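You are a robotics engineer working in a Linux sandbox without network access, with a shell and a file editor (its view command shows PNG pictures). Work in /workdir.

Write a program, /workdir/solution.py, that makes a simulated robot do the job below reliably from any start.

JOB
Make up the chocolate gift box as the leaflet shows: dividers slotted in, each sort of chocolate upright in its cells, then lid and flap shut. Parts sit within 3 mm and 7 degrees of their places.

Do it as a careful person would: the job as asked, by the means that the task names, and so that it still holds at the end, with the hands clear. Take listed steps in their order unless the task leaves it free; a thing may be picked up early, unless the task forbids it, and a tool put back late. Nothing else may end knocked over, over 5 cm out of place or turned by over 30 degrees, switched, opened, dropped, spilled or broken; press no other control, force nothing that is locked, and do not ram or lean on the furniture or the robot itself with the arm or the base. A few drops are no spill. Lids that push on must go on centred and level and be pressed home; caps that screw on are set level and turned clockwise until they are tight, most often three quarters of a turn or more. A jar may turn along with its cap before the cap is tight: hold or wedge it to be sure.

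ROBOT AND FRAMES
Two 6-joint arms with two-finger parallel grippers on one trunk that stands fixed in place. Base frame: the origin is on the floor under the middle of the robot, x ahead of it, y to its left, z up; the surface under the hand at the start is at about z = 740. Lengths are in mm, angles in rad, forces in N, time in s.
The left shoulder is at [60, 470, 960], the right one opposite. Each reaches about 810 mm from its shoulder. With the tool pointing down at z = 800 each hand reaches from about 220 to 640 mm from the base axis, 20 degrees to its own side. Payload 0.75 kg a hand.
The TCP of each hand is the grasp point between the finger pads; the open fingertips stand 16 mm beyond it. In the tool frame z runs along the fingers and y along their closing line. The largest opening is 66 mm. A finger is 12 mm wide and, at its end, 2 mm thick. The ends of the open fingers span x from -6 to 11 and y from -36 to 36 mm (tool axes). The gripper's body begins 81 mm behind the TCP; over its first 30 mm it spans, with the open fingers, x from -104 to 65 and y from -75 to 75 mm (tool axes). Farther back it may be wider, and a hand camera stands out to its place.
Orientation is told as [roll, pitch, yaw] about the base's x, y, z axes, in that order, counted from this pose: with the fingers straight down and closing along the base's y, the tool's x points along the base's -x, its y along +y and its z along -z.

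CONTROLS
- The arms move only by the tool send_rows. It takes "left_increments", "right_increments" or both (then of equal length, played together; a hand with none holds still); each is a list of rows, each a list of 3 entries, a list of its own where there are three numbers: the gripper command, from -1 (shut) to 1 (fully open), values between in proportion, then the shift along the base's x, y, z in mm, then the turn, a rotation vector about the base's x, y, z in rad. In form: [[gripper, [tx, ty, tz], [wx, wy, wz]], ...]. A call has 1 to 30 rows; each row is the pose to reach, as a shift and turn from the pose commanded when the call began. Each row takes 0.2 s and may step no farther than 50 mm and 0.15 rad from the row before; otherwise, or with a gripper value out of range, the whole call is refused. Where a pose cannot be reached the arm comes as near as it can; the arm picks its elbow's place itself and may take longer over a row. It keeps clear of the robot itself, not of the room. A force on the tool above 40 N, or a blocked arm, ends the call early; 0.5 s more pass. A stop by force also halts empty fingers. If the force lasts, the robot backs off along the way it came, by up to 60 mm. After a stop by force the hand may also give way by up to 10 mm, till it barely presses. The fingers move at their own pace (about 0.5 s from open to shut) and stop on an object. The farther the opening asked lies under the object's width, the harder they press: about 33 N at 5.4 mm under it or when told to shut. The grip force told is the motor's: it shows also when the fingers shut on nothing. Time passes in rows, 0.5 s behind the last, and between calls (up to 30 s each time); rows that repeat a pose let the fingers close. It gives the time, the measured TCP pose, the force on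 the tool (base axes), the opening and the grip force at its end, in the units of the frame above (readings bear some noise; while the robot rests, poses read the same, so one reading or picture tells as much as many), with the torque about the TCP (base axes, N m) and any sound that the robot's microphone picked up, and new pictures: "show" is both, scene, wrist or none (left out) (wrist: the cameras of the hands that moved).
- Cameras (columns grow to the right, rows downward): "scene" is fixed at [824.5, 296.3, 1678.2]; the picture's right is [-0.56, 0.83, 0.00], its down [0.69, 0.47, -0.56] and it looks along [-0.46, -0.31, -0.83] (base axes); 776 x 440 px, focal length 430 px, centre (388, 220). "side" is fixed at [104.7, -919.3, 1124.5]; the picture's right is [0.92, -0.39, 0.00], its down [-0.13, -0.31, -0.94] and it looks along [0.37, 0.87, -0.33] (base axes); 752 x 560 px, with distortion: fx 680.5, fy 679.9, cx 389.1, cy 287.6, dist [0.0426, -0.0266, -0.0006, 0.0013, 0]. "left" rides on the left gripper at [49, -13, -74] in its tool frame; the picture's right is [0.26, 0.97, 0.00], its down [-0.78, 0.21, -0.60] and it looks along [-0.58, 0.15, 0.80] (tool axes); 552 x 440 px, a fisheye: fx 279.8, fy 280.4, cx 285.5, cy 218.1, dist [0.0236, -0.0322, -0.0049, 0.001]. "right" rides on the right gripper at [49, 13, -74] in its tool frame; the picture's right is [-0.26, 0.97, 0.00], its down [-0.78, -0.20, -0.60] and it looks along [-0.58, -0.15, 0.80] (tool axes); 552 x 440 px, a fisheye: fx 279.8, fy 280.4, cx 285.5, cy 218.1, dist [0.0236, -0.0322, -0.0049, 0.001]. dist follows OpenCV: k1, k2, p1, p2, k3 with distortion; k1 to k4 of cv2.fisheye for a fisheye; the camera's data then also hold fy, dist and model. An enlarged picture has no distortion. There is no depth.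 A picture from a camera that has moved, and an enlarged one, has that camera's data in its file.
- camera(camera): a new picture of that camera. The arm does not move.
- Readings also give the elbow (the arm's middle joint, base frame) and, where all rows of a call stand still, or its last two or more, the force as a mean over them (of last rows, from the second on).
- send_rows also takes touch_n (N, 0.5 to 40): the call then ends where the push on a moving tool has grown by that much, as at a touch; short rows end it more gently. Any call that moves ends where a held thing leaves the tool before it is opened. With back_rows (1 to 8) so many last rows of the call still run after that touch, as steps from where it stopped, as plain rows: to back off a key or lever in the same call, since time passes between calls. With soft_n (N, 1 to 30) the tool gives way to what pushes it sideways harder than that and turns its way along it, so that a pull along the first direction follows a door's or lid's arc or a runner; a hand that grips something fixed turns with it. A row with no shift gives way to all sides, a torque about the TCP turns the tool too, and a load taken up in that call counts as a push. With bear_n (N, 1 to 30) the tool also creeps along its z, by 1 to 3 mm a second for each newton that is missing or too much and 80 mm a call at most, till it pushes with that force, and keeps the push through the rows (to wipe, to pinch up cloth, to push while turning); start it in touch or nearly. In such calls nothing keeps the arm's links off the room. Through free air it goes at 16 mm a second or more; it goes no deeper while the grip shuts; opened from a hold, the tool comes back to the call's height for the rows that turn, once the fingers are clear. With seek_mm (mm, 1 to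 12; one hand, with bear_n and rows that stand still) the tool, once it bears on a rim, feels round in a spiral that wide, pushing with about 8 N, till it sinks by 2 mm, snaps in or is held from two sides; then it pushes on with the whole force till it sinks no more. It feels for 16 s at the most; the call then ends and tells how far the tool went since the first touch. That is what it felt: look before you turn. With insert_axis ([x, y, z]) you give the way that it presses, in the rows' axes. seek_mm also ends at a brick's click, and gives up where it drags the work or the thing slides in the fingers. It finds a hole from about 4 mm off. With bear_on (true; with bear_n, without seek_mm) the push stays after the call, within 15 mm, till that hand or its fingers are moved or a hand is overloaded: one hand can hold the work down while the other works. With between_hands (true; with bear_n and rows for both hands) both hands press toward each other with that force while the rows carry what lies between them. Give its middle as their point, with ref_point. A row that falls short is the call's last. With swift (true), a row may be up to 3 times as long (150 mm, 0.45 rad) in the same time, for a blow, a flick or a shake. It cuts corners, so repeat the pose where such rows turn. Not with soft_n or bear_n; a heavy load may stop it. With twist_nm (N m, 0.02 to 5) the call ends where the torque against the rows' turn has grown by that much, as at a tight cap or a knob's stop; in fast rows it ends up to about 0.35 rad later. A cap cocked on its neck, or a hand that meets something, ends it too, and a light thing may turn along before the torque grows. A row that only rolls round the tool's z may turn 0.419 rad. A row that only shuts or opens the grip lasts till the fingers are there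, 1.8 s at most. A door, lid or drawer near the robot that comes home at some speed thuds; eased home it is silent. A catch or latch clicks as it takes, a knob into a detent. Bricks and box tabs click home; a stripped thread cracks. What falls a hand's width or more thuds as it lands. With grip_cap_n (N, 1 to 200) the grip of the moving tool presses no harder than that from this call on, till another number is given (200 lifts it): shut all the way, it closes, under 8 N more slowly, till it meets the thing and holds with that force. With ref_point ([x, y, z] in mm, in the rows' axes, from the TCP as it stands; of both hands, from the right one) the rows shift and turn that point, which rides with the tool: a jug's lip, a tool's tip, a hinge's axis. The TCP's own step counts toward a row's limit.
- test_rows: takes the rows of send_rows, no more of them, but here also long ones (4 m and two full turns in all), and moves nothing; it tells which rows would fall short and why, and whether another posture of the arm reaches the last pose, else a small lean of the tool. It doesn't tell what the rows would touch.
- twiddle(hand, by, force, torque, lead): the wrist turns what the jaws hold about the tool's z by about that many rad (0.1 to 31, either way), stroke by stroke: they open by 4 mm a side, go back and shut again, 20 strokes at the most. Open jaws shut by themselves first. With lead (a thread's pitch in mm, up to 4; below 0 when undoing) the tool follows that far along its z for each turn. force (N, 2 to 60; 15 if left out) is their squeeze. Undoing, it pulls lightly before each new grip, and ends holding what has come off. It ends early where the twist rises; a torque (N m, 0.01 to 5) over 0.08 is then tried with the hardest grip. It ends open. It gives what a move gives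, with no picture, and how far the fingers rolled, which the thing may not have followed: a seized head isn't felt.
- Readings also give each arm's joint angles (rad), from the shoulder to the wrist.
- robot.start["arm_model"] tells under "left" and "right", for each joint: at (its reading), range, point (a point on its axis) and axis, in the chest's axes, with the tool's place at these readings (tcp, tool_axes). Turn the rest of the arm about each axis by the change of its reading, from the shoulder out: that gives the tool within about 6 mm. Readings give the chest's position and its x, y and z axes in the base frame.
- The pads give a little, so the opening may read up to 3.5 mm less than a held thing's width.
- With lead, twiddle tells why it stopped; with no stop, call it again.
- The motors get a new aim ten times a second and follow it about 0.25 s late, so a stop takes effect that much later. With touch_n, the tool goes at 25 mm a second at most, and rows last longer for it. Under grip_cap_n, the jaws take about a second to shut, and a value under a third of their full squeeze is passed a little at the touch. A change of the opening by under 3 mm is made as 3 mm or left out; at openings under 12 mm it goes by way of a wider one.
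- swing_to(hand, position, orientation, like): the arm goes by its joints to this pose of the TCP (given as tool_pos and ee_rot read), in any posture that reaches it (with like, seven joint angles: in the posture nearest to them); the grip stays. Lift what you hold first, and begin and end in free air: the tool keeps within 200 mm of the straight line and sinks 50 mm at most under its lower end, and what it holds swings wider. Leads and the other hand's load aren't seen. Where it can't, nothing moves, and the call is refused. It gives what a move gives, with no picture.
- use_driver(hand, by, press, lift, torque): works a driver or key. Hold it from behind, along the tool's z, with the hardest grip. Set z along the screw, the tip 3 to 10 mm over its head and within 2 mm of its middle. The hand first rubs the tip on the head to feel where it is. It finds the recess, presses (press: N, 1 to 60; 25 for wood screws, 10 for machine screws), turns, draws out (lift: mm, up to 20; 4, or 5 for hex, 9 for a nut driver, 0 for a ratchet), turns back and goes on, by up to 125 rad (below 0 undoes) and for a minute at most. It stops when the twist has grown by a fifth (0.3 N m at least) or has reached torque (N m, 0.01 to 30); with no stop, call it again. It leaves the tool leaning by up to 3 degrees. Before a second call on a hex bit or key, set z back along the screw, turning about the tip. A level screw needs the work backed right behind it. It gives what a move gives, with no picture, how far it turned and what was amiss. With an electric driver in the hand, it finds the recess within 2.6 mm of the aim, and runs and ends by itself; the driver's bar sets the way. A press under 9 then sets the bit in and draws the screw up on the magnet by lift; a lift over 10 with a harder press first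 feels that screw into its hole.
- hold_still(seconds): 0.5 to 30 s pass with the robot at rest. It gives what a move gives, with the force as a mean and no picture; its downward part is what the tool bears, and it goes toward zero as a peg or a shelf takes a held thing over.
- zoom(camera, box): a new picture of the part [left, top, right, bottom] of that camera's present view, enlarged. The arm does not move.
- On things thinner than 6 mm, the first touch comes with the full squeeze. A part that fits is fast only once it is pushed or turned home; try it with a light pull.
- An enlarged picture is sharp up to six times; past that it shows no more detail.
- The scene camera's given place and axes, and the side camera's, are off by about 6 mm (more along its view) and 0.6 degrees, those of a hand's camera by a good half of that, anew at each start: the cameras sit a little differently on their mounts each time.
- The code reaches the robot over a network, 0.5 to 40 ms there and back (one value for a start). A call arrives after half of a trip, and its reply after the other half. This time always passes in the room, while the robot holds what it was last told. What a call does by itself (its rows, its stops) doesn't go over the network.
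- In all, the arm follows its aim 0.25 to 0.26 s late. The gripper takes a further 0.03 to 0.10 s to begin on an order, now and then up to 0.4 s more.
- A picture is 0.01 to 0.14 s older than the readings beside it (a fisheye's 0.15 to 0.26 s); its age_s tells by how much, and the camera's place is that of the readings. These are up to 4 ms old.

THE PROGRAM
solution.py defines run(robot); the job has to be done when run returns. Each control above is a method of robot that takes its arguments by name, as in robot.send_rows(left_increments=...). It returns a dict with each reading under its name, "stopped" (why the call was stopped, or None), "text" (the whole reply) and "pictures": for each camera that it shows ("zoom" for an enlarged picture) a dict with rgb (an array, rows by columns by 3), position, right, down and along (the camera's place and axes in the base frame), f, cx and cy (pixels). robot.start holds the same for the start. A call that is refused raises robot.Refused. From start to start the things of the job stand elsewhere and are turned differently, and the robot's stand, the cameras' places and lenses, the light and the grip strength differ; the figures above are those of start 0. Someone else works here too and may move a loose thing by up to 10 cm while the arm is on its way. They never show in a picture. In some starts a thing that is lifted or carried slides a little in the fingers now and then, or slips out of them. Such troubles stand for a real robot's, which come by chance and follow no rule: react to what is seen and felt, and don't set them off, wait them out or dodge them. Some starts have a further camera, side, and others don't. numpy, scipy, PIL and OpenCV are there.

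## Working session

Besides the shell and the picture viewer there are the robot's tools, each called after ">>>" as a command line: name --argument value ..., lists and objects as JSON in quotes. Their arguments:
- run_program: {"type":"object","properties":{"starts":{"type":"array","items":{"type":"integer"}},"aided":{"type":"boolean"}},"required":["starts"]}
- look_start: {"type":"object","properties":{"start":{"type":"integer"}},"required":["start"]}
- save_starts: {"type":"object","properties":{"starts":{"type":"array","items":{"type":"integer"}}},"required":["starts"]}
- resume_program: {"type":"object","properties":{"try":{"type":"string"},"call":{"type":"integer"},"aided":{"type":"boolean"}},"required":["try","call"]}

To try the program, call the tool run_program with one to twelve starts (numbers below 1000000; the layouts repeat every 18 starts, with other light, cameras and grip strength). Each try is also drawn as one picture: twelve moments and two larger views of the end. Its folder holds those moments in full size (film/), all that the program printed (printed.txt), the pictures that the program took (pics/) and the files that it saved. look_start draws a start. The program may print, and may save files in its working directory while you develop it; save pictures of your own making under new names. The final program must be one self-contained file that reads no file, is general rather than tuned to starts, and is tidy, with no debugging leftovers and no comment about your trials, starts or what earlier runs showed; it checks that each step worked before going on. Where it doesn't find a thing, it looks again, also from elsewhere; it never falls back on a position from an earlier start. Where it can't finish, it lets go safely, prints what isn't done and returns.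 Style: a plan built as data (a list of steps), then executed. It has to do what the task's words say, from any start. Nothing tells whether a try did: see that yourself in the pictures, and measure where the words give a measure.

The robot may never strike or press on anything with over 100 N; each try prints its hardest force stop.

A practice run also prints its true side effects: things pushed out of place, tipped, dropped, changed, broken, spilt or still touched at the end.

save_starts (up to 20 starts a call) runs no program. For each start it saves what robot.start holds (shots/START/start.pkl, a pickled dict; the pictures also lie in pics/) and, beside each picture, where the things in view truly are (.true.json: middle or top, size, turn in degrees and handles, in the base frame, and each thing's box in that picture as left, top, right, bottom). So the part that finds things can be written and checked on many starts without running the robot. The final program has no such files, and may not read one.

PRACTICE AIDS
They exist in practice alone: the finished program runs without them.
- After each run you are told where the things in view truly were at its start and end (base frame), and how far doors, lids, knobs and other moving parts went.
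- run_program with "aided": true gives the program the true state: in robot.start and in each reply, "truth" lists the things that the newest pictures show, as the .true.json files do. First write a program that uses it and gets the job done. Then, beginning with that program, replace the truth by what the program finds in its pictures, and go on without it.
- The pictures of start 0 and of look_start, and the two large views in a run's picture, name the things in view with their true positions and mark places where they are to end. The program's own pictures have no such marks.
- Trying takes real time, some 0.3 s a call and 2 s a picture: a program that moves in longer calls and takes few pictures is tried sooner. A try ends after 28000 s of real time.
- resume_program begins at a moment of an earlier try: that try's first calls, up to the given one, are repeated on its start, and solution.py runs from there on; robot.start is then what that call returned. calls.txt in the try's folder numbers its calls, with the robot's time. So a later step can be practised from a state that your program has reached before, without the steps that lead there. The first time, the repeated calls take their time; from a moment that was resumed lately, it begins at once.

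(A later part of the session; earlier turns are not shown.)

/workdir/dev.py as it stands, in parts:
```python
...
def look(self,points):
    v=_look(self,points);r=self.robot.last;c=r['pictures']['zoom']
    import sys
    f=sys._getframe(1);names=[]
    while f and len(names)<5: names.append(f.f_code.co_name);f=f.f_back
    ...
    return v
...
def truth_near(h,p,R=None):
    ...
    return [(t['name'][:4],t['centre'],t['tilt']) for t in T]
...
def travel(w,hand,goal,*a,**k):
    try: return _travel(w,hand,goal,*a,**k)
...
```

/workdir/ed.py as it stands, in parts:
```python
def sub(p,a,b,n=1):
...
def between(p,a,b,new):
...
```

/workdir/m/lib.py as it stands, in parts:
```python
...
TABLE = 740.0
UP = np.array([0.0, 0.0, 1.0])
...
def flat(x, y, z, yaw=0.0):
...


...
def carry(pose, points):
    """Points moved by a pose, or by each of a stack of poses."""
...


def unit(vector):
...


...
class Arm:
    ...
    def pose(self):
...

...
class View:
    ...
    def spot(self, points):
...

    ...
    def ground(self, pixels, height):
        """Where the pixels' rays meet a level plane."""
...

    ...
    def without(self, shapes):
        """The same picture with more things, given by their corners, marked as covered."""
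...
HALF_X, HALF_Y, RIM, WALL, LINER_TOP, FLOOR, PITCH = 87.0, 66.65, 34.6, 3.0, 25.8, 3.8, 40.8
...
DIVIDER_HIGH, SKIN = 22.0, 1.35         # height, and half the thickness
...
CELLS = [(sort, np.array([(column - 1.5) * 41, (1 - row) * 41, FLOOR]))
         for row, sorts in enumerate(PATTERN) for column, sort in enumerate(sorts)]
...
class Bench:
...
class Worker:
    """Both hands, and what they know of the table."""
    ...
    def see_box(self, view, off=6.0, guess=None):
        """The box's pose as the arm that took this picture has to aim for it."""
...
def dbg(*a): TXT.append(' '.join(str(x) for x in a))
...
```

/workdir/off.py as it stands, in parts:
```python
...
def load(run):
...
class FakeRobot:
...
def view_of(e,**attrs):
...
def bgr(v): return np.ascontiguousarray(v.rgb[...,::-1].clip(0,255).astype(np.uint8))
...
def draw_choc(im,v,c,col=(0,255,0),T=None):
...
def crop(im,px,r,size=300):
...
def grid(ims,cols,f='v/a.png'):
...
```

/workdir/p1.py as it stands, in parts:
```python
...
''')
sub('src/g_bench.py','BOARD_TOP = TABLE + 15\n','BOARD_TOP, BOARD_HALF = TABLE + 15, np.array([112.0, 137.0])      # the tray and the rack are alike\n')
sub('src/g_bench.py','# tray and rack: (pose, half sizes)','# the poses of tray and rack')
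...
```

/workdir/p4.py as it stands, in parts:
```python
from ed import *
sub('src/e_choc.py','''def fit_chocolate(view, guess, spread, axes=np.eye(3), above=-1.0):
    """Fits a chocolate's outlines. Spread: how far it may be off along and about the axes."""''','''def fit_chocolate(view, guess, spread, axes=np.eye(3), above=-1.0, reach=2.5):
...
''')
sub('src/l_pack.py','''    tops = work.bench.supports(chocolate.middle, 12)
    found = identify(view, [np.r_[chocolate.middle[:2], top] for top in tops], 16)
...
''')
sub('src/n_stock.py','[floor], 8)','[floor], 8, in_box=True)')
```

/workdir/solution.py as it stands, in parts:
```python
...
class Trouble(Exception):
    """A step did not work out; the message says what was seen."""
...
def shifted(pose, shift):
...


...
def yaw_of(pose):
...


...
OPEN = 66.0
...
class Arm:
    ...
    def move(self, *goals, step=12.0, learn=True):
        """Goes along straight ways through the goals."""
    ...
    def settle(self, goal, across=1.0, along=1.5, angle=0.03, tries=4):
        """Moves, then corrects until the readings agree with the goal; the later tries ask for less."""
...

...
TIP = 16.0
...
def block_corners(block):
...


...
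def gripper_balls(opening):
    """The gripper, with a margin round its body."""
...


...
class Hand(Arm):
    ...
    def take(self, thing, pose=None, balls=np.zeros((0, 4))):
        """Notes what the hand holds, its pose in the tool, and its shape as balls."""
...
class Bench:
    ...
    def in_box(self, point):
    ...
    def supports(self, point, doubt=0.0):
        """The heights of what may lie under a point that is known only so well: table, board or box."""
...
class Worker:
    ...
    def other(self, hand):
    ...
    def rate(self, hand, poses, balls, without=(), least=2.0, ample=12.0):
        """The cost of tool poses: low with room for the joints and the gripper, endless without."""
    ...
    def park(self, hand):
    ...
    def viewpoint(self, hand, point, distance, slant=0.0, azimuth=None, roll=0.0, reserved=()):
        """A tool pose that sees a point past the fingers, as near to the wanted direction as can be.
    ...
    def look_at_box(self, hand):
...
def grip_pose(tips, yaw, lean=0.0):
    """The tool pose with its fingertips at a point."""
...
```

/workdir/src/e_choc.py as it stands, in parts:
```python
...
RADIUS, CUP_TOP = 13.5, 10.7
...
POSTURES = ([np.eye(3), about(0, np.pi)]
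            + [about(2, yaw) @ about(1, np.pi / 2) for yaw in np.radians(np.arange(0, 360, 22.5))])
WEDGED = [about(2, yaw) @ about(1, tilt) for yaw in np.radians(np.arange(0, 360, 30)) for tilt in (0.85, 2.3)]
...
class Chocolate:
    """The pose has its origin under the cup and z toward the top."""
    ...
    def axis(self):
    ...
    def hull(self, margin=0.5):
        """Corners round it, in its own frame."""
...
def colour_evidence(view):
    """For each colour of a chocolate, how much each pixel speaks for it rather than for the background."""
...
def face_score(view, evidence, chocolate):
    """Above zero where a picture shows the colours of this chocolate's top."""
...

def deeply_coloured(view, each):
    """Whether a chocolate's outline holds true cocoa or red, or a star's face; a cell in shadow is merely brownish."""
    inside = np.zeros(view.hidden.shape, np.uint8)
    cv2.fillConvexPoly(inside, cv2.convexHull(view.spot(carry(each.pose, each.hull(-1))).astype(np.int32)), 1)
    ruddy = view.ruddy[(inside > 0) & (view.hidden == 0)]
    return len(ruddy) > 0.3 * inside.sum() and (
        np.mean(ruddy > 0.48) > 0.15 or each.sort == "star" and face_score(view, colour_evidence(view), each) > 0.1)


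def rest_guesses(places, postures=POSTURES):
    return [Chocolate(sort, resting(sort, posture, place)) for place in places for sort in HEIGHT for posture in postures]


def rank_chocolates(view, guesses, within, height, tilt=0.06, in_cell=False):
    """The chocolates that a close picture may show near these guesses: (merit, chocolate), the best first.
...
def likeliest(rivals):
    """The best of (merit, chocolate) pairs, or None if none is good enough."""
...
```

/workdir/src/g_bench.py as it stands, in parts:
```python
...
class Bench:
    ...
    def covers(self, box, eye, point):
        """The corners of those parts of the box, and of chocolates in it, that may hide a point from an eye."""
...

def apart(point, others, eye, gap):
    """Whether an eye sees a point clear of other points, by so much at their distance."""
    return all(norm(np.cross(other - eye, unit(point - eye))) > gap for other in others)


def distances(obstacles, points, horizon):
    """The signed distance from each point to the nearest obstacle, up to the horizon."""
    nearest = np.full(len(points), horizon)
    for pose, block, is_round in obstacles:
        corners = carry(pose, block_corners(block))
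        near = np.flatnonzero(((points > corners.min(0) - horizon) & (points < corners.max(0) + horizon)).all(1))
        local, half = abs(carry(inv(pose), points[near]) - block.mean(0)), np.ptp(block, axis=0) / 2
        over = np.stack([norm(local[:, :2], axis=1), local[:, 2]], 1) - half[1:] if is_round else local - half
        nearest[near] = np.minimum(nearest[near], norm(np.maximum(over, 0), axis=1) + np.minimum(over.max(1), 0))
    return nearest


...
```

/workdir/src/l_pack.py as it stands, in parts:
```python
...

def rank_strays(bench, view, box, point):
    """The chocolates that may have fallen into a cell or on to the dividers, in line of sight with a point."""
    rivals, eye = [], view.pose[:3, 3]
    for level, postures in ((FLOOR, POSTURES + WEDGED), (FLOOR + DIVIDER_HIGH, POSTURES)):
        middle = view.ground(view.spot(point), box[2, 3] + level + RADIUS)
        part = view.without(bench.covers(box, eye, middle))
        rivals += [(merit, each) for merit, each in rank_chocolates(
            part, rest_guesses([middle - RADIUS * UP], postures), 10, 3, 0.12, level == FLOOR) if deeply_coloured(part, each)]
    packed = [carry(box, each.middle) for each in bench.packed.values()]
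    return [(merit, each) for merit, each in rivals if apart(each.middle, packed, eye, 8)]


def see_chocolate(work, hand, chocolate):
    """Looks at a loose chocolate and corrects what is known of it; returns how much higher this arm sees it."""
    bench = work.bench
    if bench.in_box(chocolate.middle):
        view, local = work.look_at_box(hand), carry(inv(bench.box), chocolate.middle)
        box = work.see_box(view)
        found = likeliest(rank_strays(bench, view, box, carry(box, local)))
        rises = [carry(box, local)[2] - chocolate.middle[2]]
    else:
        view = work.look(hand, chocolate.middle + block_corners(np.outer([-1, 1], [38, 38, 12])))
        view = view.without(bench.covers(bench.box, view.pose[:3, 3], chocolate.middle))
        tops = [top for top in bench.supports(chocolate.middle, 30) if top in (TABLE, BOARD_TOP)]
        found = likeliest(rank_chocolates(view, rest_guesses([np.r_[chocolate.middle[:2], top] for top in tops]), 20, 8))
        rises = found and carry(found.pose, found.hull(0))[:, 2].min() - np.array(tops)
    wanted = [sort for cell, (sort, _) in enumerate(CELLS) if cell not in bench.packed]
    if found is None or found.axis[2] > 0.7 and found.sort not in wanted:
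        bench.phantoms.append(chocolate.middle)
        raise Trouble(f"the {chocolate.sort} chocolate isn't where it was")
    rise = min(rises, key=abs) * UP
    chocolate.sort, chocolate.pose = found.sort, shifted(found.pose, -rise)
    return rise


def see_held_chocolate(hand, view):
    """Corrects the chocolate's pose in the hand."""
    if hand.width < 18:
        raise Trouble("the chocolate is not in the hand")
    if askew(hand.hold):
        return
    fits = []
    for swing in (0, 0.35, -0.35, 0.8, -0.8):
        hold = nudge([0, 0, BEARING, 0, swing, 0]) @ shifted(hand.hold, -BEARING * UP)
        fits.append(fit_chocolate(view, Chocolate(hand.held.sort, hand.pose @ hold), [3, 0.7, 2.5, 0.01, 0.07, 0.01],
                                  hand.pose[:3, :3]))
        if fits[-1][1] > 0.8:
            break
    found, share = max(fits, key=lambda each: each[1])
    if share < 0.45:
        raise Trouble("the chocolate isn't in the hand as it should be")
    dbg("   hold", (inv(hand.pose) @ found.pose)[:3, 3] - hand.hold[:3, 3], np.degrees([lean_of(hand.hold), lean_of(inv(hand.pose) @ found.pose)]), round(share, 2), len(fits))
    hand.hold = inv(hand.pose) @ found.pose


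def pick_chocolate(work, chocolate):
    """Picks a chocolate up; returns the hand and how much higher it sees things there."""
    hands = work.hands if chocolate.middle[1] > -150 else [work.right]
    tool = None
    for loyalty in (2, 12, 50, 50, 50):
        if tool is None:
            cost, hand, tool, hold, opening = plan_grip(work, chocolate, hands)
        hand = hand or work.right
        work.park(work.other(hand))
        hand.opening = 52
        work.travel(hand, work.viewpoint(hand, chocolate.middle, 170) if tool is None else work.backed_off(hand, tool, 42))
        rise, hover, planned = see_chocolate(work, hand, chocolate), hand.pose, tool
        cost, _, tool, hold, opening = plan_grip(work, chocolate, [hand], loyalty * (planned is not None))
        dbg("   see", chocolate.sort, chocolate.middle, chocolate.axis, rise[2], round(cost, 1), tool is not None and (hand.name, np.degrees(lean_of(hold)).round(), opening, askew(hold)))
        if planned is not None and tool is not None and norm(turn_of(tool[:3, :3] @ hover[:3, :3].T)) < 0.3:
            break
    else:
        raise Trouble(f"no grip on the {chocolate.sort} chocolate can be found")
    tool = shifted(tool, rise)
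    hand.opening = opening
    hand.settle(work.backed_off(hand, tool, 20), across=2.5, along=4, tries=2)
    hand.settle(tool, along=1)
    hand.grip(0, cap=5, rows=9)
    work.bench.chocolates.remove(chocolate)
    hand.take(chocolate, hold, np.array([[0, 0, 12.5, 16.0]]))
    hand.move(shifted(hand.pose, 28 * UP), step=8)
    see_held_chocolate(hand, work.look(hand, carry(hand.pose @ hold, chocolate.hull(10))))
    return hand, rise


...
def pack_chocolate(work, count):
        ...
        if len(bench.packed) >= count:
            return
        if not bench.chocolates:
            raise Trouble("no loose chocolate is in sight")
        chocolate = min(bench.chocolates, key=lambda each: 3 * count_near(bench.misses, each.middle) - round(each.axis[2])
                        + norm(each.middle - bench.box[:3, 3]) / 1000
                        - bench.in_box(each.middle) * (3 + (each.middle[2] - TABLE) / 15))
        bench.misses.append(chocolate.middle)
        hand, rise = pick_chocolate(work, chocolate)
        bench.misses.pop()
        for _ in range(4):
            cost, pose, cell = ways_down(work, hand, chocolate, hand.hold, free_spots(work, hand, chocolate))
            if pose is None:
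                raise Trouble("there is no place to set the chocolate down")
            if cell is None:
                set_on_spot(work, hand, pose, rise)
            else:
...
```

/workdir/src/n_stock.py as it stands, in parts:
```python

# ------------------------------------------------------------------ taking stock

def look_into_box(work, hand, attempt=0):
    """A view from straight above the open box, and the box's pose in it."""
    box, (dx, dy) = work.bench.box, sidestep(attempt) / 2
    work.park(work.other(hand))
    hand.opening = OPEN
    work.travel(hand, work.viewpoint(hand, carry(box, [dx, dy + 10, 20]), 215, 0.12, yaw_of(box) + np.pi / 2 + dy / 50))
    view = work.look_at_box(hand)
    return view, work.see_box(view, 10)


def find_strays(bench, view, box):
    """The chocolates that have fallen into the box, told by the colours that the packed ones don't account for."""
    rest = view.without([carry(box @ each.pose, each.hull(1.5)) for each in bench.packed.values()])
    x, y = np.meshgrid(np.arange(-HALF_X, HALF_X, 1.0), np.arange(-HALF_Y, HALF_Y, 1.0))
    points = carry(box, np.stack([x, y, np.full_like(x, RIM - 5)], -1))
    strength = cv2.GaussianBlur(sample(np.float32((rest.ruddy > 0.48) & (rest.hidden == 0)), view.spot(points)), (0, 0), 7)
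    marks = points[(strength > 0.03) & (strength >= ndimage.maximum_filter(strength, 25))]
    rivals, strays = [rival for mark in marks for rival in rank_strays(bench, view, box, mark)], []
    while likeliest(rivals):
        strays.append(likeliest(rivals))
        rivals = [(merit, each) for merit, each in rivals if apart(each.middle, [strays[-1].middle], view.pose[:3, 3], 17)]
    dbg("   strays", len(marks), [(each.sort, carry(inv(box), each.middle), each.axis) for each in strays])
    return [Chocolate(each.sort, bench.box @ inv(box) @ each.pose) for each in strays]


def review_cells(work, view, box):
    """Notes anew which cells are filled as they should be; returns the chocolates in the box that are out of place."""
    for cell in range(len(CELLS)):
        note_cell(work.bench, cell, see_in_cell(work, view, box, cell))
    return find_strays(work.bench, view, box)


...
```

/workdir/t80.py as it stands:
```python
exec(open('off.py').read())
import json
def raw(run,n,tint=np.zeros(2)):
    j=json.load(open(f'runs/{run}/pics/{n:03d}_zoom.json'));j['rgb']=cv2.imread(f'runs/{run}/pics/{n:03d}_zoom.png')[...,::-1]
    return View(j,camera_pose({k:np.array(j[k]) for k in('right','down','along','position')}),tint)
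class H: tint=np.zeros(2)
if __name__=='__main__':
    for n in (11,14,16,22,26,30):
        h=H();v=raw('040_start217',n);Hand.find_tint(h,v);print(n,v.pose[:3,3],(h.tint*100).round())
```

View /workdir/v/a.png

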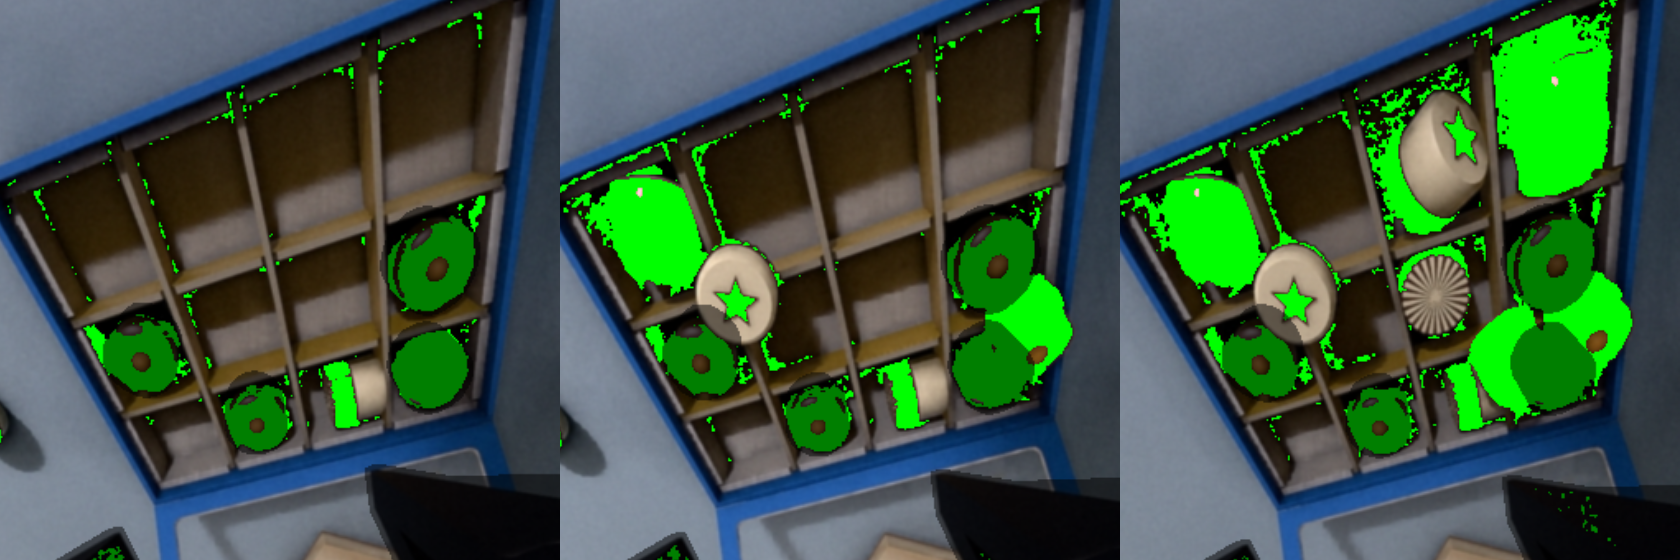

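```bash
cd /workdir && python3 - <<'E'
from ed import *
p='src/e_choc.py'
between(p,'def deeply_coloured','def rest_guesses','''def deeply_coloured(view, each):
    """Whether a chocolate's outline holds true cocoa or red, or a star's face; a cell in shadow is merely brownish."""
    inside = np.zeros(view.hidden.shape, np.uint8)
    cv2.fillConvexPoly(inside, cv2.convexHull(view.spot(carry(each.pose, each.hull())).astype(np.int32)), 1)
    ruddy = view.ruddy[(inside > 0) & (view.hidden == 0)]
    each.note = len(ruddy) / inside.sum(), np.mean(ruddy > 0.48), face_score(view, colour_evidence(view), each)
    return len(ruddy) > 0.25 * inside.sum() and (
        np.mean(ruddy > 0.48) > (0.12 if each.sort == "star" else 0.45)
        or each.sort == "star" and face_score(view, colour_evidence(view), each) > 0.1)


''')
p='src/l_pack.py'
between(p,'def rank_strays','def see_chocolate(','''def rank_strays(bench, view, box, point, perched):
    """The chocolates that may lie in a cell, or be perched on the dividers, in line of sight with a point."""
    middle = view.ground(view.spot(point), box[2, 3] + FLOOR + DIVIDER_HIGH * perched + RADIUS)
    view = view.without(bench.covers(box, view.pose[:3, 3], middle))
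    rest = view.without([carry(box @ each.pose, each.hull(1.5)) for each in bench.packed.values()])
    guesses = rest_guesses([middle - RADIUS * UP], POSTURES if perched else POSTURES + WEDGED)
    return [(merit, each) for merit, each in rank_chocolates(view, guesses, 11, 1.5, 0.12, not perched)
            if deeply_coloured(rest, each)]


''')
sub(p,'likeliest(rank_strays(bench, view, box, carry(box, local)))','likeliest([rival for perched in (False, True) for rival in rank_strays(bench, view, box, carry(box, local), perched)])')
p='src/g_bench.py'
between(p,'def apart(','def distances(obstacles','')
p='src/n_stock.py'
between(p,'def find_strays','    dbg("   strays"','''def find_strays(bench, view, box):
    """The chocolates that have fallen into a cell or on to the dividers, the surest first."""
    places = ([(place, False) for cell, (_, place) in enumerate(CELLS) if cell not in bench.packed]
              + [(np.array([x, y, LINER_TOP]), True) for x in range(-70, 71, 20) for y in range(-50, 51, 20)])
    rivals = [rival for place, perched in places
              for rival in rank_strays(bench, view, box, carry(box, place + RADIUS * UP), perched)]
    bench.rivals = rivals
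    strays = []
    while likeliest(rivals):
        strays.append(likeliest(rivals))
        sight = unit(strays[-1].middle - view.pose[:3, 3])
        rivals = [(merit, each) for merit, each in rivals if norm(np.cross(each.middle - strays[-1].middle, sight)) > 17]
''')
sub(p,'len(marks), ','')
E
cat > t84.py <<'E'
exec(open('off.py').read())
d=load('043_start61');ims=[]
def show(w,v,box):
    t=time.time();S=review_cells(w,v,box);R=w.bench.rivals;out=[]
    for c in S:
        m,k=min(R,key=lambda r:norm((w.bench.box@inv(box)@r[1].pose)-c.pose))
        out.append(f"{c.sort}{carry(inv(w.bench.box),c.middle).round().astype(int).tolist()}/{round(np.degrees(np.arccos(c.axis[2])))} m{m:.2f} {np.round(np.array(k.note)*100).astype(int)}")
    print(sorted(w.bench.packed),round(time.time()-t),'; '.join(out),flush=True)
    im=bgr(v)
    for c in S: draw_choc(im,v,Chocolate(c.sort,box@inv(w.bench.box)@c.pose))
    ims.append(crop(im,v.spot(carry(box,[0,0,20]))-[0,20],170,420))
if __name__=='__main__':
  for e in d['LOG']:
    if 'look_into_box' not in e['stack']: continue
    w,h,v=view_of(e);show(w,v,w.see_box(v,10))
  grid(ims,4)
E
python3 t84.py
```

```text
[0, 2, 4, 7] 11 star[-27, 41, 18]/93 m2.55 [ 99  32 -50]
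[0, 2, 4, 7] 11 foil[57, -44, 20]/91 m3.24 [90 93 -3]; star[-28, 40, 17]/87 m2.32 [ 95  34 -50]
[0, 2, 4, 7] 11 foil[57, -45, 21]/89 m3.20 [ 88  93 -22]; star[33, -22, 40]/1 m2.45 [83 14 45]; star[-26, 29, 45]/85 m2.44 [99 28 -3]
[0, 2, 4, 7] 13 nut[-69, 21, 40]/23 m3.28 [60 82 61]; foil[57, -44, 21]/91 m3.14 [92 93 -4]; star[33, -22, 40]/1 m2.51 [85 13 47]; star[-27, 43, 17]/93 m2.51 [100  35 -50]
[0, 2, 4, 7] 13 foil[57, -45, 22]/89 m3.17 [ 88  94 -27]; nut[-69, 21, 39]/22 m3.17 [61 82 60]; foil[-38, 17, 40]/100 m3.08 [70 85 72]; star[33, -22, 40]/1 m2.58 [84 13 45]; nut[-59, -6, 41]/98 m1.93 [28 48  0]
[0, 2, 4, 7] 13 foil[57, -45, 21]/89 m3.18 [ 88  94 -19]; nut[-69, 21, 40]/21 m3.08 [61 82 60]; foil[-37, 17, 40]/101 m3.06 [69 85 74]; star[-22, -39, 24]/52 m2.62 [100  27  59]; star[34, -22, 39]/0 m2.47 [84 13 46]; nut[-57, -7, 44]/96 m2.06 [28 49 -1]
[0, 2, 4, 7] 14 nut[-69, 21, 40]/21 m3.17 [61 82 61]; foil[-37, 17, 39]/101 m3.11 [70 84 70]; foil[58, -44, 19]/92 m3.06 [92 94 31]; foil[-63, -38, 22]/90 m3.01 [100  98  -4]; star[-22, -39, 24]/52 m2.64 [100  28  60]; star[34, -22, 39]/0 m2.53 [85 13 45]; nut[-13, 32, 21]/120 m2.04 [63 46  0]
[0, 2, 4, 7] 14 foil[57, -45, 22]/89 m3.34 [ 88  93 -22]; foil[-38, 21, 40]/93 m3.02 [67 80 89]; foil[-63, -38, 21]/90 m3.02 [100  98  -4]; nut[-68, 18, 41]/10 m2.89 [60 80 64]; star[-22, -39, 24]/53 m2.56 [100  28  58]; star[34, -22, 40]/1 m2.43 [84 14 45]; star[-14, -4, 15]/176 m2.32 [ 88  12 -44]
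```

```bash
cd /workdir && cat > t86.py <<'E'
from t84 import *
import t80
w=Worker.__new__(Worker);w.bench=Bench(box=flat(322,67,TABLE,np.radians(-28)),seated=list(range(5)));w.hands=();w.left=type('H',(),dict(robot=FakeRobot(None)))
for n in (360,394,425,459,491):
    v=t80.raw('040_start217',n,np.array([-.12,.12]));w.bench.packed={};box=w.see_box(v,14,guess=flat(322,67,TABLE,np.radians(-28)));show(w,v,box)
for run in sorted(glob.glob('runs/03[789]_*')):
    d=load(run[5:]);es=[e for e in d['LOG'] if 'look_into_box' in e['stack']]
    for e in es[:1]:
        w,h,v=view_of(e)
        if len(w.bench.seated)<5: continue
        print(run[5:],end=' ');show(w,v,w.see_box(v,10))
E
timeout 570 python3 t86.py
```

```text
[1] 10 
[1] 9 
[1] 9 
[1] 9 
[1] 10 
037_start39 [0, 1, 2, 3, 5, 6, 11] 11 
037_start42 [0, 1, 2, 3, 4, 5, 6, 7, 8, 9, 10, 11] 14 
037_start45 [0, 1, 2, 3, 4, 5, 7] 12 
037_start51 [0, 1, 2, 3, 4, 5, 7, 8, 10] 11 
038_start49 [0, 1, 2, 3, 4, 5, 6, 7, 8, 9, 10, 11] 14 star[-20, -44, 40]/170 m2.25 [27 17  0]; star[15, -45, 39]/168 m1.99 [ 25  18 -32]
038_start50 [0, 1, 2, 3, 4, 5, 6, 7, 8, 9, 10, 11] 13 star[-16, -45, 39]/168 m2.19 [ 25  14 -34]
038_start58 [0, 1, 2, 3, 4, 5, 6, 7, 8, 9, 10, 11] 14 
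038_start62 [0, 1, 2, 3, 4, 5, 6, 7, 8, 9, 10, 11] 12 
038_start63 [0, 1, 2, 3, 4, 5, 6, 7, 8, 9, 10, 11] 12 
038_start70 [0, 1, 2, 3, 4, 5, 6, 7, 8, 9, 11] 12 
039_start54 [0, 1, 2, 3, 4, 5, 6, 7, 8, 9, 10, 11] 14 
039_start55 [0, 1, 2, 3, 4, 5, 6, 7, 8, 9, 10, 11] 14 
039_start61 [0, 1, 2, 3, 4, 5, 6, 7, 8, 9, 11] 14 nut[-17, -45, 36]/19 m2.41 [25 46  0]
039_start64 [0, 1, 2, 3, 4, 5, 6, 7, 8, 10, 11] 14 nut[-20, -43, 38]/8 m2.43 [100  70  66]
039_start65 [0, 1, 2, 3, 4, 5, 6, 7, 8, 9, 11] 12 
039_start88 [0, 1, 2, 3, 4, 5, 6, 7, 8, 9, 10, 11] 13 star[25, 32, 41]/93 m1.99 [ 26  16 -19]
numpy/_core/fromnumeric.py:3860: RuntimeWarning: Mean of empty slice.
  return _methods._mean(a, axis=axis, dtype=dtype,
numpy/_core/_methods.py:144: RuntimeWarning: invalid value encountered in scalar divide
  ret = ret.dtype.type(ret / rcount)
```

```bash
cd /workdir && python3 - <<'E'
from ed import *
p='src/e_choc.py'
between(p,'    each.note =','    return len(ruddy)','')
sub(p,'len(ruddy) > 0.25 * inside.sum()','len(ruddy) > 0.4 * inside.sum()')
sub('src/n_stock.py','    bench.rivals = rivals\n','')
E
head -2 runs/043_start61/calls.txt; tail -2 runs/043_start61/calls.txt; python3 - <<'E'
import pickle,base64,zlib
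d=pickle.load(open('runs/043_start61/log.pkl','rb'));e=d['LOG'][-1];print(e['call'],e['stack'])
n=int(open('runs/043_start61/calls.txt').read().split('\n')[-2].split()[0])
open('r.py','w').write(f"RESUME=({n},{base64.b64encode(zlib.compress(e['state']))!r},'choc4')\n");print(n)
E
./mk.sh dev.py e13.py r.py
```

```text
1 1.3 s swing_to
2 2.0 s swing_to
458 885.6 s zoom
459 886.9 s camera
451 ['look', 'look_at_box', 'look_into_box', 'run', '<module>']
459
```

>>> resume_program --try "043_start61" --call 459 --aided true

```text
start 61: the program ran to its end; ended at 2292 s after 448 calls; force stops 0; side effects: none; picture: runs/044_start61/film.png
truly, at the start (base frame, mm): chocolate gift box middle [411.0, 27.0, 757.0], turned -92.0 degrees; long divider middle [539.0, 335.0, 766.0], turned -66.0 degrees; long divider middle [501.0, 318.0, 766.0], turned -66.0 degrees; short divider middle [463.0, 301.0, 766.0], turned -66.0 degrees; short divider middle [424.0, 284.0, 766.0], turned -66.0 degrees; short divider middle [386.0, 267.0, 766.0], turned -66.0 degrees; foiled chocolate middle [531.0, -444.0, 754.0], turned 176.0 degrees; star chocolate middle [366.0, -371.0, 767.0], turned 128.0 degrees; nut chocolate middle [355.0, -286.0, 767.0], turned -92.0 degrees; star chocolate middle [488.0, -63.0, 752.0], turned -157.0 degrees; nut chocolate middle [559.0, -180.0, 767.0], turned 143.0 degrees; foiled chocolate middle [314.0, -336.0, 753.0], turned 82.0 degrees; foiled chocolate middle [596.0, -358.0, 753.0], turned -90.0 degrees; nut chocolate middle [520.0, -357.0, 767.0], turned 107.0 degrees; star chocolate middle [458.0, -298.0, 767.0], turned -93.0 degrees; nut chocolate middle [413.0, -217.0, 767.0], turned -102.0 degrees
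truly, at the end (base frame, mm): chocolate gift box middle [358.0, 14.0, 757.0], turned -19.0 degrees; long divider middle [352.0, -5.0, 755.0], turned -19.0 degrees; long divider middle [365.0, 33.0, 755.0], turned -19.0 degrees; short divider middle [320.0, 27.0, 755.0], turned -109.0 degrees; short divider middle [397.0, 1.0, 755.0], turned -109.0 degrees; short divider middle [379.0, -218.0, 756.0], turned -97.0 degrees; foiled chocolate middle [283.0, -3.0, 757.0], turned -92.0 degrees; star chocolate middle [431.0, 34.0, 756.0], turned 82.0 degrees; nut chocolate middle [418.0, -5.0, 756.0], turned -80.0 degrees; star chocolate middle [395.0, -289.0, 767.0], turned 4.0 degrees; nut chocolate middle [295.0, 31.0, 756.0], turned 127.0 degrees; foiled chocolate middle [401.0, -46.0, 758.0], turned 158.0 degrees; foiled chocolate middle [349.0, 66.0, 757.0], turned 161.0 degrees; nut chocolate middle [319.0, 414.0, 752.0], turned -79.0 degrees; star chocolate middle [367.0, -32.0, 756.0], turned -8.0 degrees; nut chocolate middle [391.0, 46.0, 756.0], turned -28.0 degrees
pack chocolate 5: no loose chocolate is in sight
pack chocolate 6: the chocolate is not in the hand
pack chocolate 7: the foil chocolate isn't where it was
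pack chocolate 7: the star chocolate isn't where it was
pack chocolate 7: the chocolate is not in the hand
pack chocolate 7: no grip on the foil chocolate can be found
pack chocolate 7: the chocolate is not in the hand
pack chocolate 7: no grip on the foil chocolate can be found
GAVE UP choc7
```

```bash
cd /workdir && R=$(ls runs | tail -1); echo $R; grep -v 'settle\|grip \|placed\|hold \|  cell' runs/$R/dbg.txt | sed 's/array//g;s/np.float64//g' | cut -c1-210 | head -120
```

```text
044_start61
!! Trouble('no loose chocolate is in sight') ['pack_chocolate'] call 459 pic 0
   strays [('nut', ([-67.9,  23.3,  41.8]), ([-0.1,  1. ,  0.1])), ('foil', ([ 64.4, -45.2,  20.7]), ([-0.7, -0.7, -0. ])), ('foil', ([-17.2,  35.1,  19.5]), ([-0.2, -1. , -0. ])), ('foil', ([-64.4, -35. ,  20.
   see star [365.1 -22.2 780.5] [-0. -0.  1.] 1.348592978354418 2.2 ('right', (-15.0), 44, np.False_)
   see star [373.9  55.6 781.2] [-0.2  0.1  1. ] 0.9026357164910905 2.2 ('left', (-7.0), 44, np.False_)
== choc5 call 536 pic 24 t 1089.1 real 328 cpu 36
   see nut [298.7  72.3 781.3] [-0.1  1.   0.3] -1.3083544109017566 10.2 ('left', (-60.0), 44, np.False_)
   spot left [319.5 418.1 742.7] [0.1 0.2 1. ]
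   see foil [273.8   9.2 761.4] [0.5 0.5 0.7] 1.5447103206539623 48.2 ('right', (60.0), 43, np.False_)
   see foil [271.3   8.9 759.6] [0.4 0.  0.9] -0.6139576559287434 61.2 ('right', (15.0), 43, np.False_)
   see foil [270.1  11.4 760.2] [ 0.1 -0.   1. ] 1.4640192546814887 48.4 ('right', (-8.0), 43, np.False_)
!! Trouble('the chocolate is not in the hand') ['pack_chocolate', 'pick_chocolate', 'see_held_chocolate'] call 569 pic 30
   strays [('foil', ([-17.5,  35.7,  18.8]), ([-0.2, -1. , -0. ])), ('foil', ([ 63.2, -45.8,  21. ]), ([-0.7, -0.7,  0.1])), ('foil', ([-66.8, -38.3,  19.7]), ([0.7, 0.6, 0.5])), ('star', ([-15.8,  -5.1,  32.8]
== choc6 call 606 pic 46 t 1285.5 real 512 cpu 84
   see star [330.9  17.2 757.8] [-0.  0. -1.] 2.1997647114541223 47.4 ('right', (165.0), 37, np.False_)
   spot right [ 397.6 -269.1  776.2] [ 0.2  0.9 -0.3]
   see foil [381.5 -62.9 778.6] [ 0.1  0.  -1. ] -0.8505859090651029 22.2 ('right', (158.0), 44, np.False_)
   see foil [372.2 -74.8 778.8] [-0.9  0.5  0.1] 1.8030835166115367 21.6 ('right', (38.0), 44, np.False_)
!! Trouble("the foil chocolate isn't where it was") ['pack_chocolate', 'pick_chocolate', 'see_chocolate'] call 630 pic 51
   strays [('foil', ([-17.3,  35.5,  19.3]), ([-0.2, -1. , -0. ])), ('foil', ([ 63. , -45.5,  23.4]), ([-0.7, -0.8,  0. ])), ('foil', ([-65.5, -36.5,  23.2]), ([0.6, 0.1, 0.8])), ('star', ([-24.4, -39.9,  18.3]
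   see foil [345.1  50.7 759. ] [-0.2 -1.  -0. ] 3.146482703320771 45.2 ('right', (-128.0), 37, np.True_)
   spot right [ 469.6 -311.4  768.5] [ 0.8 -0.6 -0. ]
!! Trouble("the star chocolate isn't where it was") ['pack_chocolate', 'pick_chocolate', 'see_chocolate'] call 686 pic 70
   strays [('foil', ([-18.6,  43.1,  20.3]), ([-0.3, -1. , -0. ])), ('foil', ([-65.3, -39.3,  20.2]), ([ 0.1, -0.8,  0.6])), ('star', ([-15.4, -38.9,  20.4]), ([-1. , -0.2, -0.1])), ('foil', ([ 52.5, -44.3,  39
   see foil [339.4  63.1 759. ] [-0.3 -0.9  0. ] -0.35689934776075916 inf False
   see foil [339.   63.3 783.2] [-0.4 -0.9  0.1] -0.5129073203178223 9.9 ('right', (53.0), 44, np.False_)
   see foil [335.2  55.1 776.3] [-0.4 -0.8 -0.3] 2.288275201359056 15.9 ('right', (90.0), 44, np.False_)
!! Trouble('the chocolate is not in the hand') ['pack_chocolate', 'pick_chocolate', 'see_held_chocolate'] call 740 pic 90
   strays [('foil', ([-26.1,  43.5,  19.4]), ([-0.3, -0.9, -0. ])), ('foil', ([-66.1, -39.5,  20.7]), ([ 0. , -0.8,  0.6])), ('star', ([-18.2, -38.5,  19.4]), ([-1. , -0.1, -0.1])), ('foil', ([ 61.9, -46.1,  17
   see star [332.3 -19.1 758.5] [-1.  -0.1 -0.1] 2.788506030205099 50.2 ('right', (110.0), 43, np.True_)
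   see star [331.4 -15.6 759.1] [-1.  -0.1 -0.1] 0.8502769471870124 58.6 ('right', (103.0), 37, np.True_)
   spot right [ 447.6 -369.8  771.6] [-0.6  0.8 -0.1]
   see foil [401.4 -47.1 758.7] [-0.4 -0.9  0. ] 2.1186458407038344 inf False
   see foil [406.5 -48.9 761.4] [-0.4 -0.9 -0. ] 0.29141696819283425 53.3 ('right', (91.0), 32, np.False_)
   see foil [404.1 -45.4 759.2] [-0.4 -0.9 -0. ] 0.7389565794836699 inf False
   see foil [406.4 -48.7 760.1] [-0.4 -0.9  0. ] 0.5992439603309094 53.8 ('right', (90.0), 32, np.False_)
   see foil [404.  -45.6 759.2] [-0.4 -0.9 -0. ] 0.9534454414679203 inf False
   strays [('foil', ([-25.7,  42.9,  21.4]), ([-0.3, -1. , -0. ])), ('foil', ([-65.4, -39.4,  22.3]), ([ 0.1, -0.8,  0.6])), ('foil', ([ 60.1, -43.5,  20.1]), ([-0.4, -0.9,  0. ]))]
   see foil [350.1  65.6 757.2] [-0.3 -0.9 -0. ] 2.387417252327282 20.3 ('right', (60.0), 31, np.False_)
!! Trouble('the chocolate is not in the hand') ['pack_chocolate', 'pick_chocolate', 'see_held_chocolate'] call 857 pic 132
   strays [('foil', ([-25.9,  44.3,  19.1]), ([-0.3, -1. , -0. ])), ('foil', ([ 57.7, -43.9,  22. ]), ([-0.4, -0.9, -0. ])), ('foil', ([-66.9, -39.4,  18.7]), ([ 0.1, -0.7,  0.7]))]
   see foil [405.8 -45.3 765.7] [-0.9  0.4 -0. ] 0.5381398660364312 47.9 ('right', (-99.0), 37, np.True_)
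   see foil [404.6 -43.  759.5] [-0.4 -0.9 -0. ] 0.8989525108587486 inf False
   see foil [407.  -46.5 759.7] [-0.4 -0.9  0. ] 0.5854629384828058 inf False
   see foil [407.1 -46.6 760.1] [-0.4 -0.9 -0. ] 0.07719431616885686 54.3 ('right', (96.0), 32, np.False_)
   see foil [404.7 -42.6 759.7] [-0.4 -0.9 -0. ] 0.5501666326597388 inf False
```

```bash
cd /workdir && python3 - <<'E'
from ed import *
p='src/l_pack.py'
between(p,'def rank_strays','def see_held_chocolate','''def see_chocolate(work, hand, chocolate):
    """Looks at a loose chocolate and corrects what is known of it; returns how much higher this arm sees it."""
    bench = work.bench
    view = work.look(hand, chocolate.middle + block_corners(np.outer([-1, 1], [38, 38, 12])))
    view = view.without(bench.covers(bench.box, view.pose[:3, 3], chocolate.middle))
    tops = bench.supports(chocolate.middle, 30)
    found = likeliest(rank_chocolates(view, rest_guesses([np.r_[chocolate.middle[:2], top] for top in tops]), 20, 8))
    wanted = [sort for cell, (sort, _) in enumerate(CELLS) if cell not in bench.packed]
    if found is None or found.axis[2] > 0.7 and found.sort not in wanted:
        bench.phantoms.append(chocolate.middle)
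        raise Trouble(f"the {chocolate.sort} chocolate isn't where it was")
    lowest = carry(found.pose, found.hull(0))[:, 2].min()
    rise = min((lowest - top for top in tops), key=abs) * UP
    chocolate.sort, chocolate.pose = found.sort, shifted(found.pose, -rise)
    return rise


''')
sub(p,'''    hand.grip(0, cap=5, rows=9)
    work.bench.chocolates.remove(chocolate)
    hand.take(chocolate, hold, np.array([[0, 0, 12.5, 16.0]]))
    hand.move(shifted(hand.pose, 28 * UP), step=8)
    see_held_chocolate(hand, work.look(hand, carry(hand.pose @ hold, chocolate.hull(10))))
    return hand, rise
''','''    hand.grip(0, cap=5, rows=9)
    lift_chocolate(work, hand, chocolate, hold, 28)
    return hand, rise
''')
sub(p,'''def pick_chocolate(''','''def lift_chocolate(work, hand, chocolate, hold, height):
    work.bench.chocolates.remove(chocolate)
    hand.take(chocolate, hold, np.array([[0, 0, 12.5, 16.0]]))
    hand.move(shifted(hand.pose, height * UP), step=8)
    see_held_chocolate(hand, work.look(hand, carry(hand.pose @ hold, chocolate.hull(10))))


def pick_chocolate(''')
sub(p,'hand, rise = pick_chocolate(work, chocolate)','hand, rise = (pick_stray if bench.in_box(chocolate.middle) else pick_chocolate)(work, chocolate)')
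p='src/n_stock.py'
between(p,'# ------------------------------------------------------------------ taking stock','def look_into_box','''# ------------------------------------------------------------------ chocolates that have fallen into the box

def nearest_cell(point):
    """The cell that is nearest to a point of the box, and the level way from there to its middle."""
    ways = [(place - point) * [1, 1, 0] for _, place in CELLS]
    cell = int(norm(ways, axis=1).argmin())
    return cell, ways[cell]


def rank_strays(bench, view, box, point, perched):
    """The chocolates that may lie in a cell, or be perched on the dividers, in line of sight with a point."""
    def possible(each):
        cell, way = nearest_cell(carry(inv(box), each.middle))
        return (cell in bench.packed or abs(way).max() > 5) if perched else abs(way).max() < 9

    middle = view.ground(view.spot(point), box[2, 3] + FLOOR + DIVIDER_HIGH * perched + RADIUS)
    view = view.without(bench.covers(box, view.pose[:3, 3], middle))
    rest = view.without([carry(box @ each.pose, each.hull(1.5)) for each in bench.packed.values()])
    guesses = rest_guesses([middle - RADIUS * UP], POSTURES if perched else POSTURES + WEDGED)
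    return [(merit, each) for merit, each in rank_chocolates(view, guesses, 11, 1.5, 0.12, not perched)
            if possible(each) and deeply_coloured(rest, each)]


def find_strays(bench, view, box):
    """The chocolates that a view from above shows out of place in the box, the surest first."""
    places = ([(place, False) for cell, (_, place) in enumerate(CELLS) if cell not in bench.packed]
              + [(np.array([x, y, LINER_TOP]), True) for x in range(-70, 71, 20) for y in range(-50, 51, 20)])
    rivals = [rival for place, perched in places
              for rival in rank_strays(bench, view, box, carry(box, place + RADIUS * UP), perched)]
    strays = []
    while likeliest(rivals):
        strays.append(likeliest(rivals))
        sight = unit(strays[-1].middle - view.pose[:3, 3])
        rivals = [(merit, each) for merit, each in rivals if norm(np.cross(each.middle - strays[-1].middle, sight)) > 17]
    dbg("   strays", *[f"{each.sort}{carry(inv(box), each.middle).round()}{round(np.degrees(np.arccos(each.axis[2])))}" for each in strays])
    return [Chocolate(each.sort, bench.box @ inv(box) @ each.pose) for each in strays]


def see_stray(work, hand, chocolate):
    """Looks straight down on a chocolate in the box, and corrects what is known of it."""
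    bench, middle = work.bench, carry(inv(work.bench.box), chocolate.middle)
    work.park(work.other(hand))
    hand.opening = OPEN
    work.travel(hand, work.viewpoint(hand, chocolate.middle, 160, azimuth=yaw_of(bench.box) + np.pi / 2))
    view = work.look_at_box(hand)
    box = work.see_box(view)
    found = likeliest([rival for perched in (False, True) for rival in rank_strays(bench, view, box, carry(box, middle), perched)])
    if found is None:
        raise Trouble(f"the {chocolate.sort} chocolate isn't where it was")
    chocolate.sort, chocolate.pose = found.sort, bench.box @ inv(box) @ found.pose
    dbg("   stray", found.sort, carry(inv(box), found.middle), found.axis @ box[:3, :3], truth_near(hand, found.middle))


def plan_pinch(work, chocolate):
    """How to pinch a chocolate in the box from above, catching no divider: (hand, grip in the box's frame, opening)."""
    box, options = work.bench.box, []
    middle, axis = carry(inv(box), chocolate.middle), chocolate.axis @ box[:3, :3]
    sides = 24 if abs(axis[2]) > 0.9 else 2 if abs(axis[2]) > 0.4 else 4
    spins = np.arctan2(axis[1], axis[0]) + np.arange(sides) * 2 * np.pi / sides
    for hand, opening, high in product(work.hands, (39, 34, 31, 28), (0, 3, 5, 7, 9)):
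        if opening > 30 or high > 6 and abs(axis[2]) < 0.4:
            grips = np.array([grip_pose(middle + high * UP, spin, lean) for spin in spins for lean in (0, -0.2, 0.2, -0.4, 0.4)])
            closing = np.vstack([gripper_balls(width) for width in range(opening, 25, -3)])
            cost = (work.rate(hand, box @ grips, closing, [chocolate, "hand"], least=-0.5, ample=2)
                    + 3 * np.arccos(-grips[:, 2, 2]) + high ** 2 / 12 + 16 / (opening - 26))
            cost[(opening < 30) & (abs(grips[:, :3, 1] @ axis) > 0.5)] = np.inf
            options.append((cost.min(), hand, grips[cost.argmin()], opening))
    cost, *pinch = min(options, key=lambda option: option[0])
    if not np.isfinite(cost):
        raise Trouble(f"the fingers have no room to pinch the {chocolate.sort} chocolate")
    dbg("   pinch", round(cost, 1), pinch[0].name, pinch[1][:3, 3] + TIP * pinch[1][:3, 2] - middle, pinch[1][:3, 2], abs(pinch[1][:3, 1] @ axis).round(1), pinch[2])
    return pinch


def pick_stray(work, chocolate):
    """Picks a chocolate out of the box. One that is deep in a cell is first drawn to its middle, for a deeper pinch."""
    see_stray(work, work.right, chocolate)
    hand, grip, opening = plan_pinch(work, chocolate)
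    pose, middle = inv(work.bench.box) @ chocolate.pose, carry(inv(work.bench.box), chocolate.middle)
    work.park(work.other(hand))
    hand.opening = opening
    work.travel(hand, work.bench.box @ shifted(grip, 34 * UP))
    box = work.see_box(work.look_at_box(hand))
    hand.settle(box @ shifted(grip, 12 * UP), across=0.8, along=2, tries=6)
    hand.settle(box @ grip, across=1, along=0.8, tries=5)
    hand.grip(0, cap=5, rows=9)
    shallow = carry(grip, TIP * UP)[2] - max(middle[2] + 3, FLOOR + 18)
    if shallow > 1.5:
        way = nearest_cell(middle)[1]
        hand.settle(box @ shifted(grip, way), across=0.6, along=1, tries=6)
        hand.grip(30.5, rows=6)
        grip, pose = shifted(grip, way - shallow * UP), shifted(pose, way)
        hand.settle(box @ grip, across=1, along=0.8, tries=3)
        hand.grip(0, cap=5, rows=9)
    lift_chocolate(work, hand, chocolate, inv(grip) @ pose, 42)
    return hand, (box[2, 3] - TABLE) * UP


# ------------------------------------------------------------------ taking stock

''')
s=open(p).read();i=s.rindex('def find_strays');j=s.index('def review_cells');open(p,'w').write(s[:i]+s[j:])
E
./mk.sh dev.py e13.py r.py; grep -c "def find_strays" solution.py
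```

```text
1
```

>>> resume_program --try "043_start61" --call 459 --aided true

```text
start 61: the program ran to its end; ended at 1882 s after 360 calls; force stops 0; side effects: none; picture: runs/045_start61/film.png
truly, at the start (base frame, mm): chocolate gift box middle [411.0, 27.0, 757.0], turned -92.0 degrees; long divider middle [539.0, 335.0, 766.0], turned -66.0 degrees; long divider middle [501.0, 318.0, 766.0], turned -66.0 degrees; short divider middle [463.0, 301.0, 766.0], turned -66.0 degrees; short divider middle [424.0, 284.0, 766.0], turned -66.0 degrees; short divider middle [386.0, 267.0, 766.0], turned -66.0 degrees; foiled chocolate middle [531.0, -444.0, 754.0], turned 176.0 degrees; star chocolate middle [366.0, -371.0, 767.0], turned 128.0 degrees; nut chocolate middle [355.0, -286.0, 767.0], turned -92.0 degrees; star chocolate middle [488.0, -63.0, 752.0], turned -157.0 degrees; nut chocolate middle [559.0, -180.0, 767.0], turned 143.0 degrees; foiled chocolate middle [314.0, -336.0, 753.0], turned 82.0 degrees; foiled chocolate middle [596.0, -358.0, 753.0], turned -90.0 degrees; nut chocolate middle [520.0, -357.0, 767.0], turned 107.0 degrees; star chocolate middle [458.0, -298.0, 767.0], turned -93.0 degrees; nut chocolate middle [413.0, -217.0, 767.0], turned -102.0 degrees
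truly, at the end (base frame, mm): chocolate gift box middle [365.0, -24.0, 757.0], turned -37.0 degrees; long divider middle [353.0, -40.0, 755.0], turned -37.0 degrees; long divider middle [377.0, -8.0, 755.0], turned -37.0 degrees; short divider middle [333.0, 0.0, 755.0], turned -127.0 degrees; short divider middle [398.0, -49.0, 755.0], turned -127.0 degrees; short divider middle [365.0, -24.0, 755.0], turned 53.0 degrees; foiled chocolate middle [294.0, -14.0, 757.0], turned -134.0 degrees; star chocolate middle [394.0, -264.0, 767.0], turned 33.0 degrees; nut chocolate middle [413.0, -60.0, 756.0], turned -100.0 degrees; star chocolate middle [351.0, -8.0, 756.0], turned -79.0 degrees; nut chocolate middle [319.0, 15.0, 756.0], turned 78.0 degrees; foiled chocolate middle [389.0, -99.0, 757.0], turned 148.0 degrees; foiled chocolate middle [373.0, 26.0, 758.0], turned 144.0 degrees; nut chocolate middle [322.0, 240.0, 753.0], turned -31.0 degrees; star chocolate middle [275.0, 302.0, 752.0], turned 134.0 degrees; nut chocolate middle [412.0, -4.0, 756.0], turned -48.0 degrees
pack chocolate 5: no loose chocolate is in sight
pack chocolate 5: the left arm stopped: stopped in row 4 (left hand): the held thing left the tool; the commanded pose is now the measured one
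pack chocolate 5: the chocolate is not in the hand
pack chocolate 5: the chocolate is not in the hand
pack chocolate 5: the star chocolate isn't where it was
pack chocolate 5: the chocolate is not in the hand
GAVE UP choc5
```

```bash
cd /workdir && R=$(ls runs | tail -1); echo $R; grep -v 'settle\|grip \|placed\|hold \|  cell' runs/$R/dbg.txt | sed 's/array//g;s/np.float64//g;s/np.False_/F/;s/np.True_/T/;s/\(\.[0-9]\)[0-9]*/\1/g;s/  */ /g' | cut -c1-190 | head -100
```

```text
045_start61
!! Trouble('no loose chocolate is in sight') ['pack_chocolate'] call 459 pic 0
 strays nut[-68. 24. 41.]83 foil[ 64. -45. 21.]92 foil[-17. 36. 18.]92 star[ 2. 48. 40.]8 foil[-64. -35. 20.]30 star[ 30. -21. 40.]1 star[-16. -3. 20.]179 star[-17. -38. 19.]123 foil[-62. 44
 stray star [ 30.5 -20.8 40.1] [ 0. -0. 1.] [('star', [360.0, -22.0, 778.0], 0)]
 pinch 1.2 right [0. 0. 0.] [ 0. 0. -1.] 0.0 39
 spot right [ 400. -260. 755.] [ 0. -0. 1.]
 stray star [ 1.4 47.6 41.2] [-0.1 0.1 1. ] [('star', [370.0, 51.0, 779.0], 9)]
 pinch 1.3 left [0. 0. 0.] [ 0. 0. -1.] 0.0 39
 spot left [280. 300. 740.] [0. 0. 1.]
 stray nut [-68.7 23.5 41.4] [-0.5 0.8 0.2] [('nut ', [297.0, 65.0, 780.0], 78)]
 pinch 1.3 left [0. 0. 0.] [ 0. 0. -1.] 0.0 39
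 spot left [315. 231.3 753.5] [0.5 0.9 0. ]
 stray foil [-64.8 -36.8 20.4] [0.2 0.6 0.8] [('foil', [271.0, 12.0, 757.0], 0)]
 pinch 10.9 left [0. 0. 7.] [-0.1 -0.4 -0.9] 0.0 31
 strays foil[ 63. -46. 22.]88 foil[-18. 35. 20.]92 foil[-64. -44. 21.]60 star[-17. -6. 36.]179 nut[-15. -37. 20.]91
 stray foil [ 64.8 -45.8 21.7] [-0.2 -1. 0. ] [('foil', [376.0, -61.0, 757.0], 87)]
 pinch 10.3 right [0. 0. 7.] [ 0.1 0.4 -0.9] 0.0 31
!! Trouble('the chocolate is not in the hand') ['pack_chocolate', 'pick_stray', 'lift_chocolate', 'see_held_chocolate'] call 641 pic 47
 strays foil[-23. 42. 22.]90 foil[-65. -34. 21.]38 foil[ 67. -45. 20.]89
 stray foil [-63.1 -34.5 19.1] [-0.8 -0.2 0.6] [('foil', [296.0, -12.0, 757.0], 0)]
 pinch 6.7 left [0. 0. 7.] [ 0. 0. -1.] 0.0 39
!! Trouble('the chocolate is not in the hand') ['pack_chocolate', 'pick_stray', 'lift_chocolate', 'see_held_chocolate'] call 715 pic 68
 strays foil[-23. 45. 20.]90 foil[ 65. -44. 20.]90 foil[-64. -35. 21.]45 star[-12. -41. 44.]173 star[-15. -5. 42.]84
!! Trouble("the star chocolate isn't where it was") ['pack_chocolate', 'pick_stray', 'see_stray'] call 757 pic 85
 strays foil[ 64. -45. 21.]88 foil[-23. 44. 20.]90 foil[-59. -34. 24.]40 nut[-13. -45. 17.]94 star[-23. -4. 18.]94
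 stray foil [ 65.5 -44.4 20.1] [ 0. -1. -0.] [('foil', [393.0, -99.0, 758.0], 90)]
 pinch 13.0 right [0. 0. 9.] [ 0. 0. -1.] 1.0 31
!! Trouble('the chocolate is not in the hand') ['pack_chocolate', 'pick_stray', 'lift_chocolate', 'see_held_chocolate'] call 818 pic 104
```

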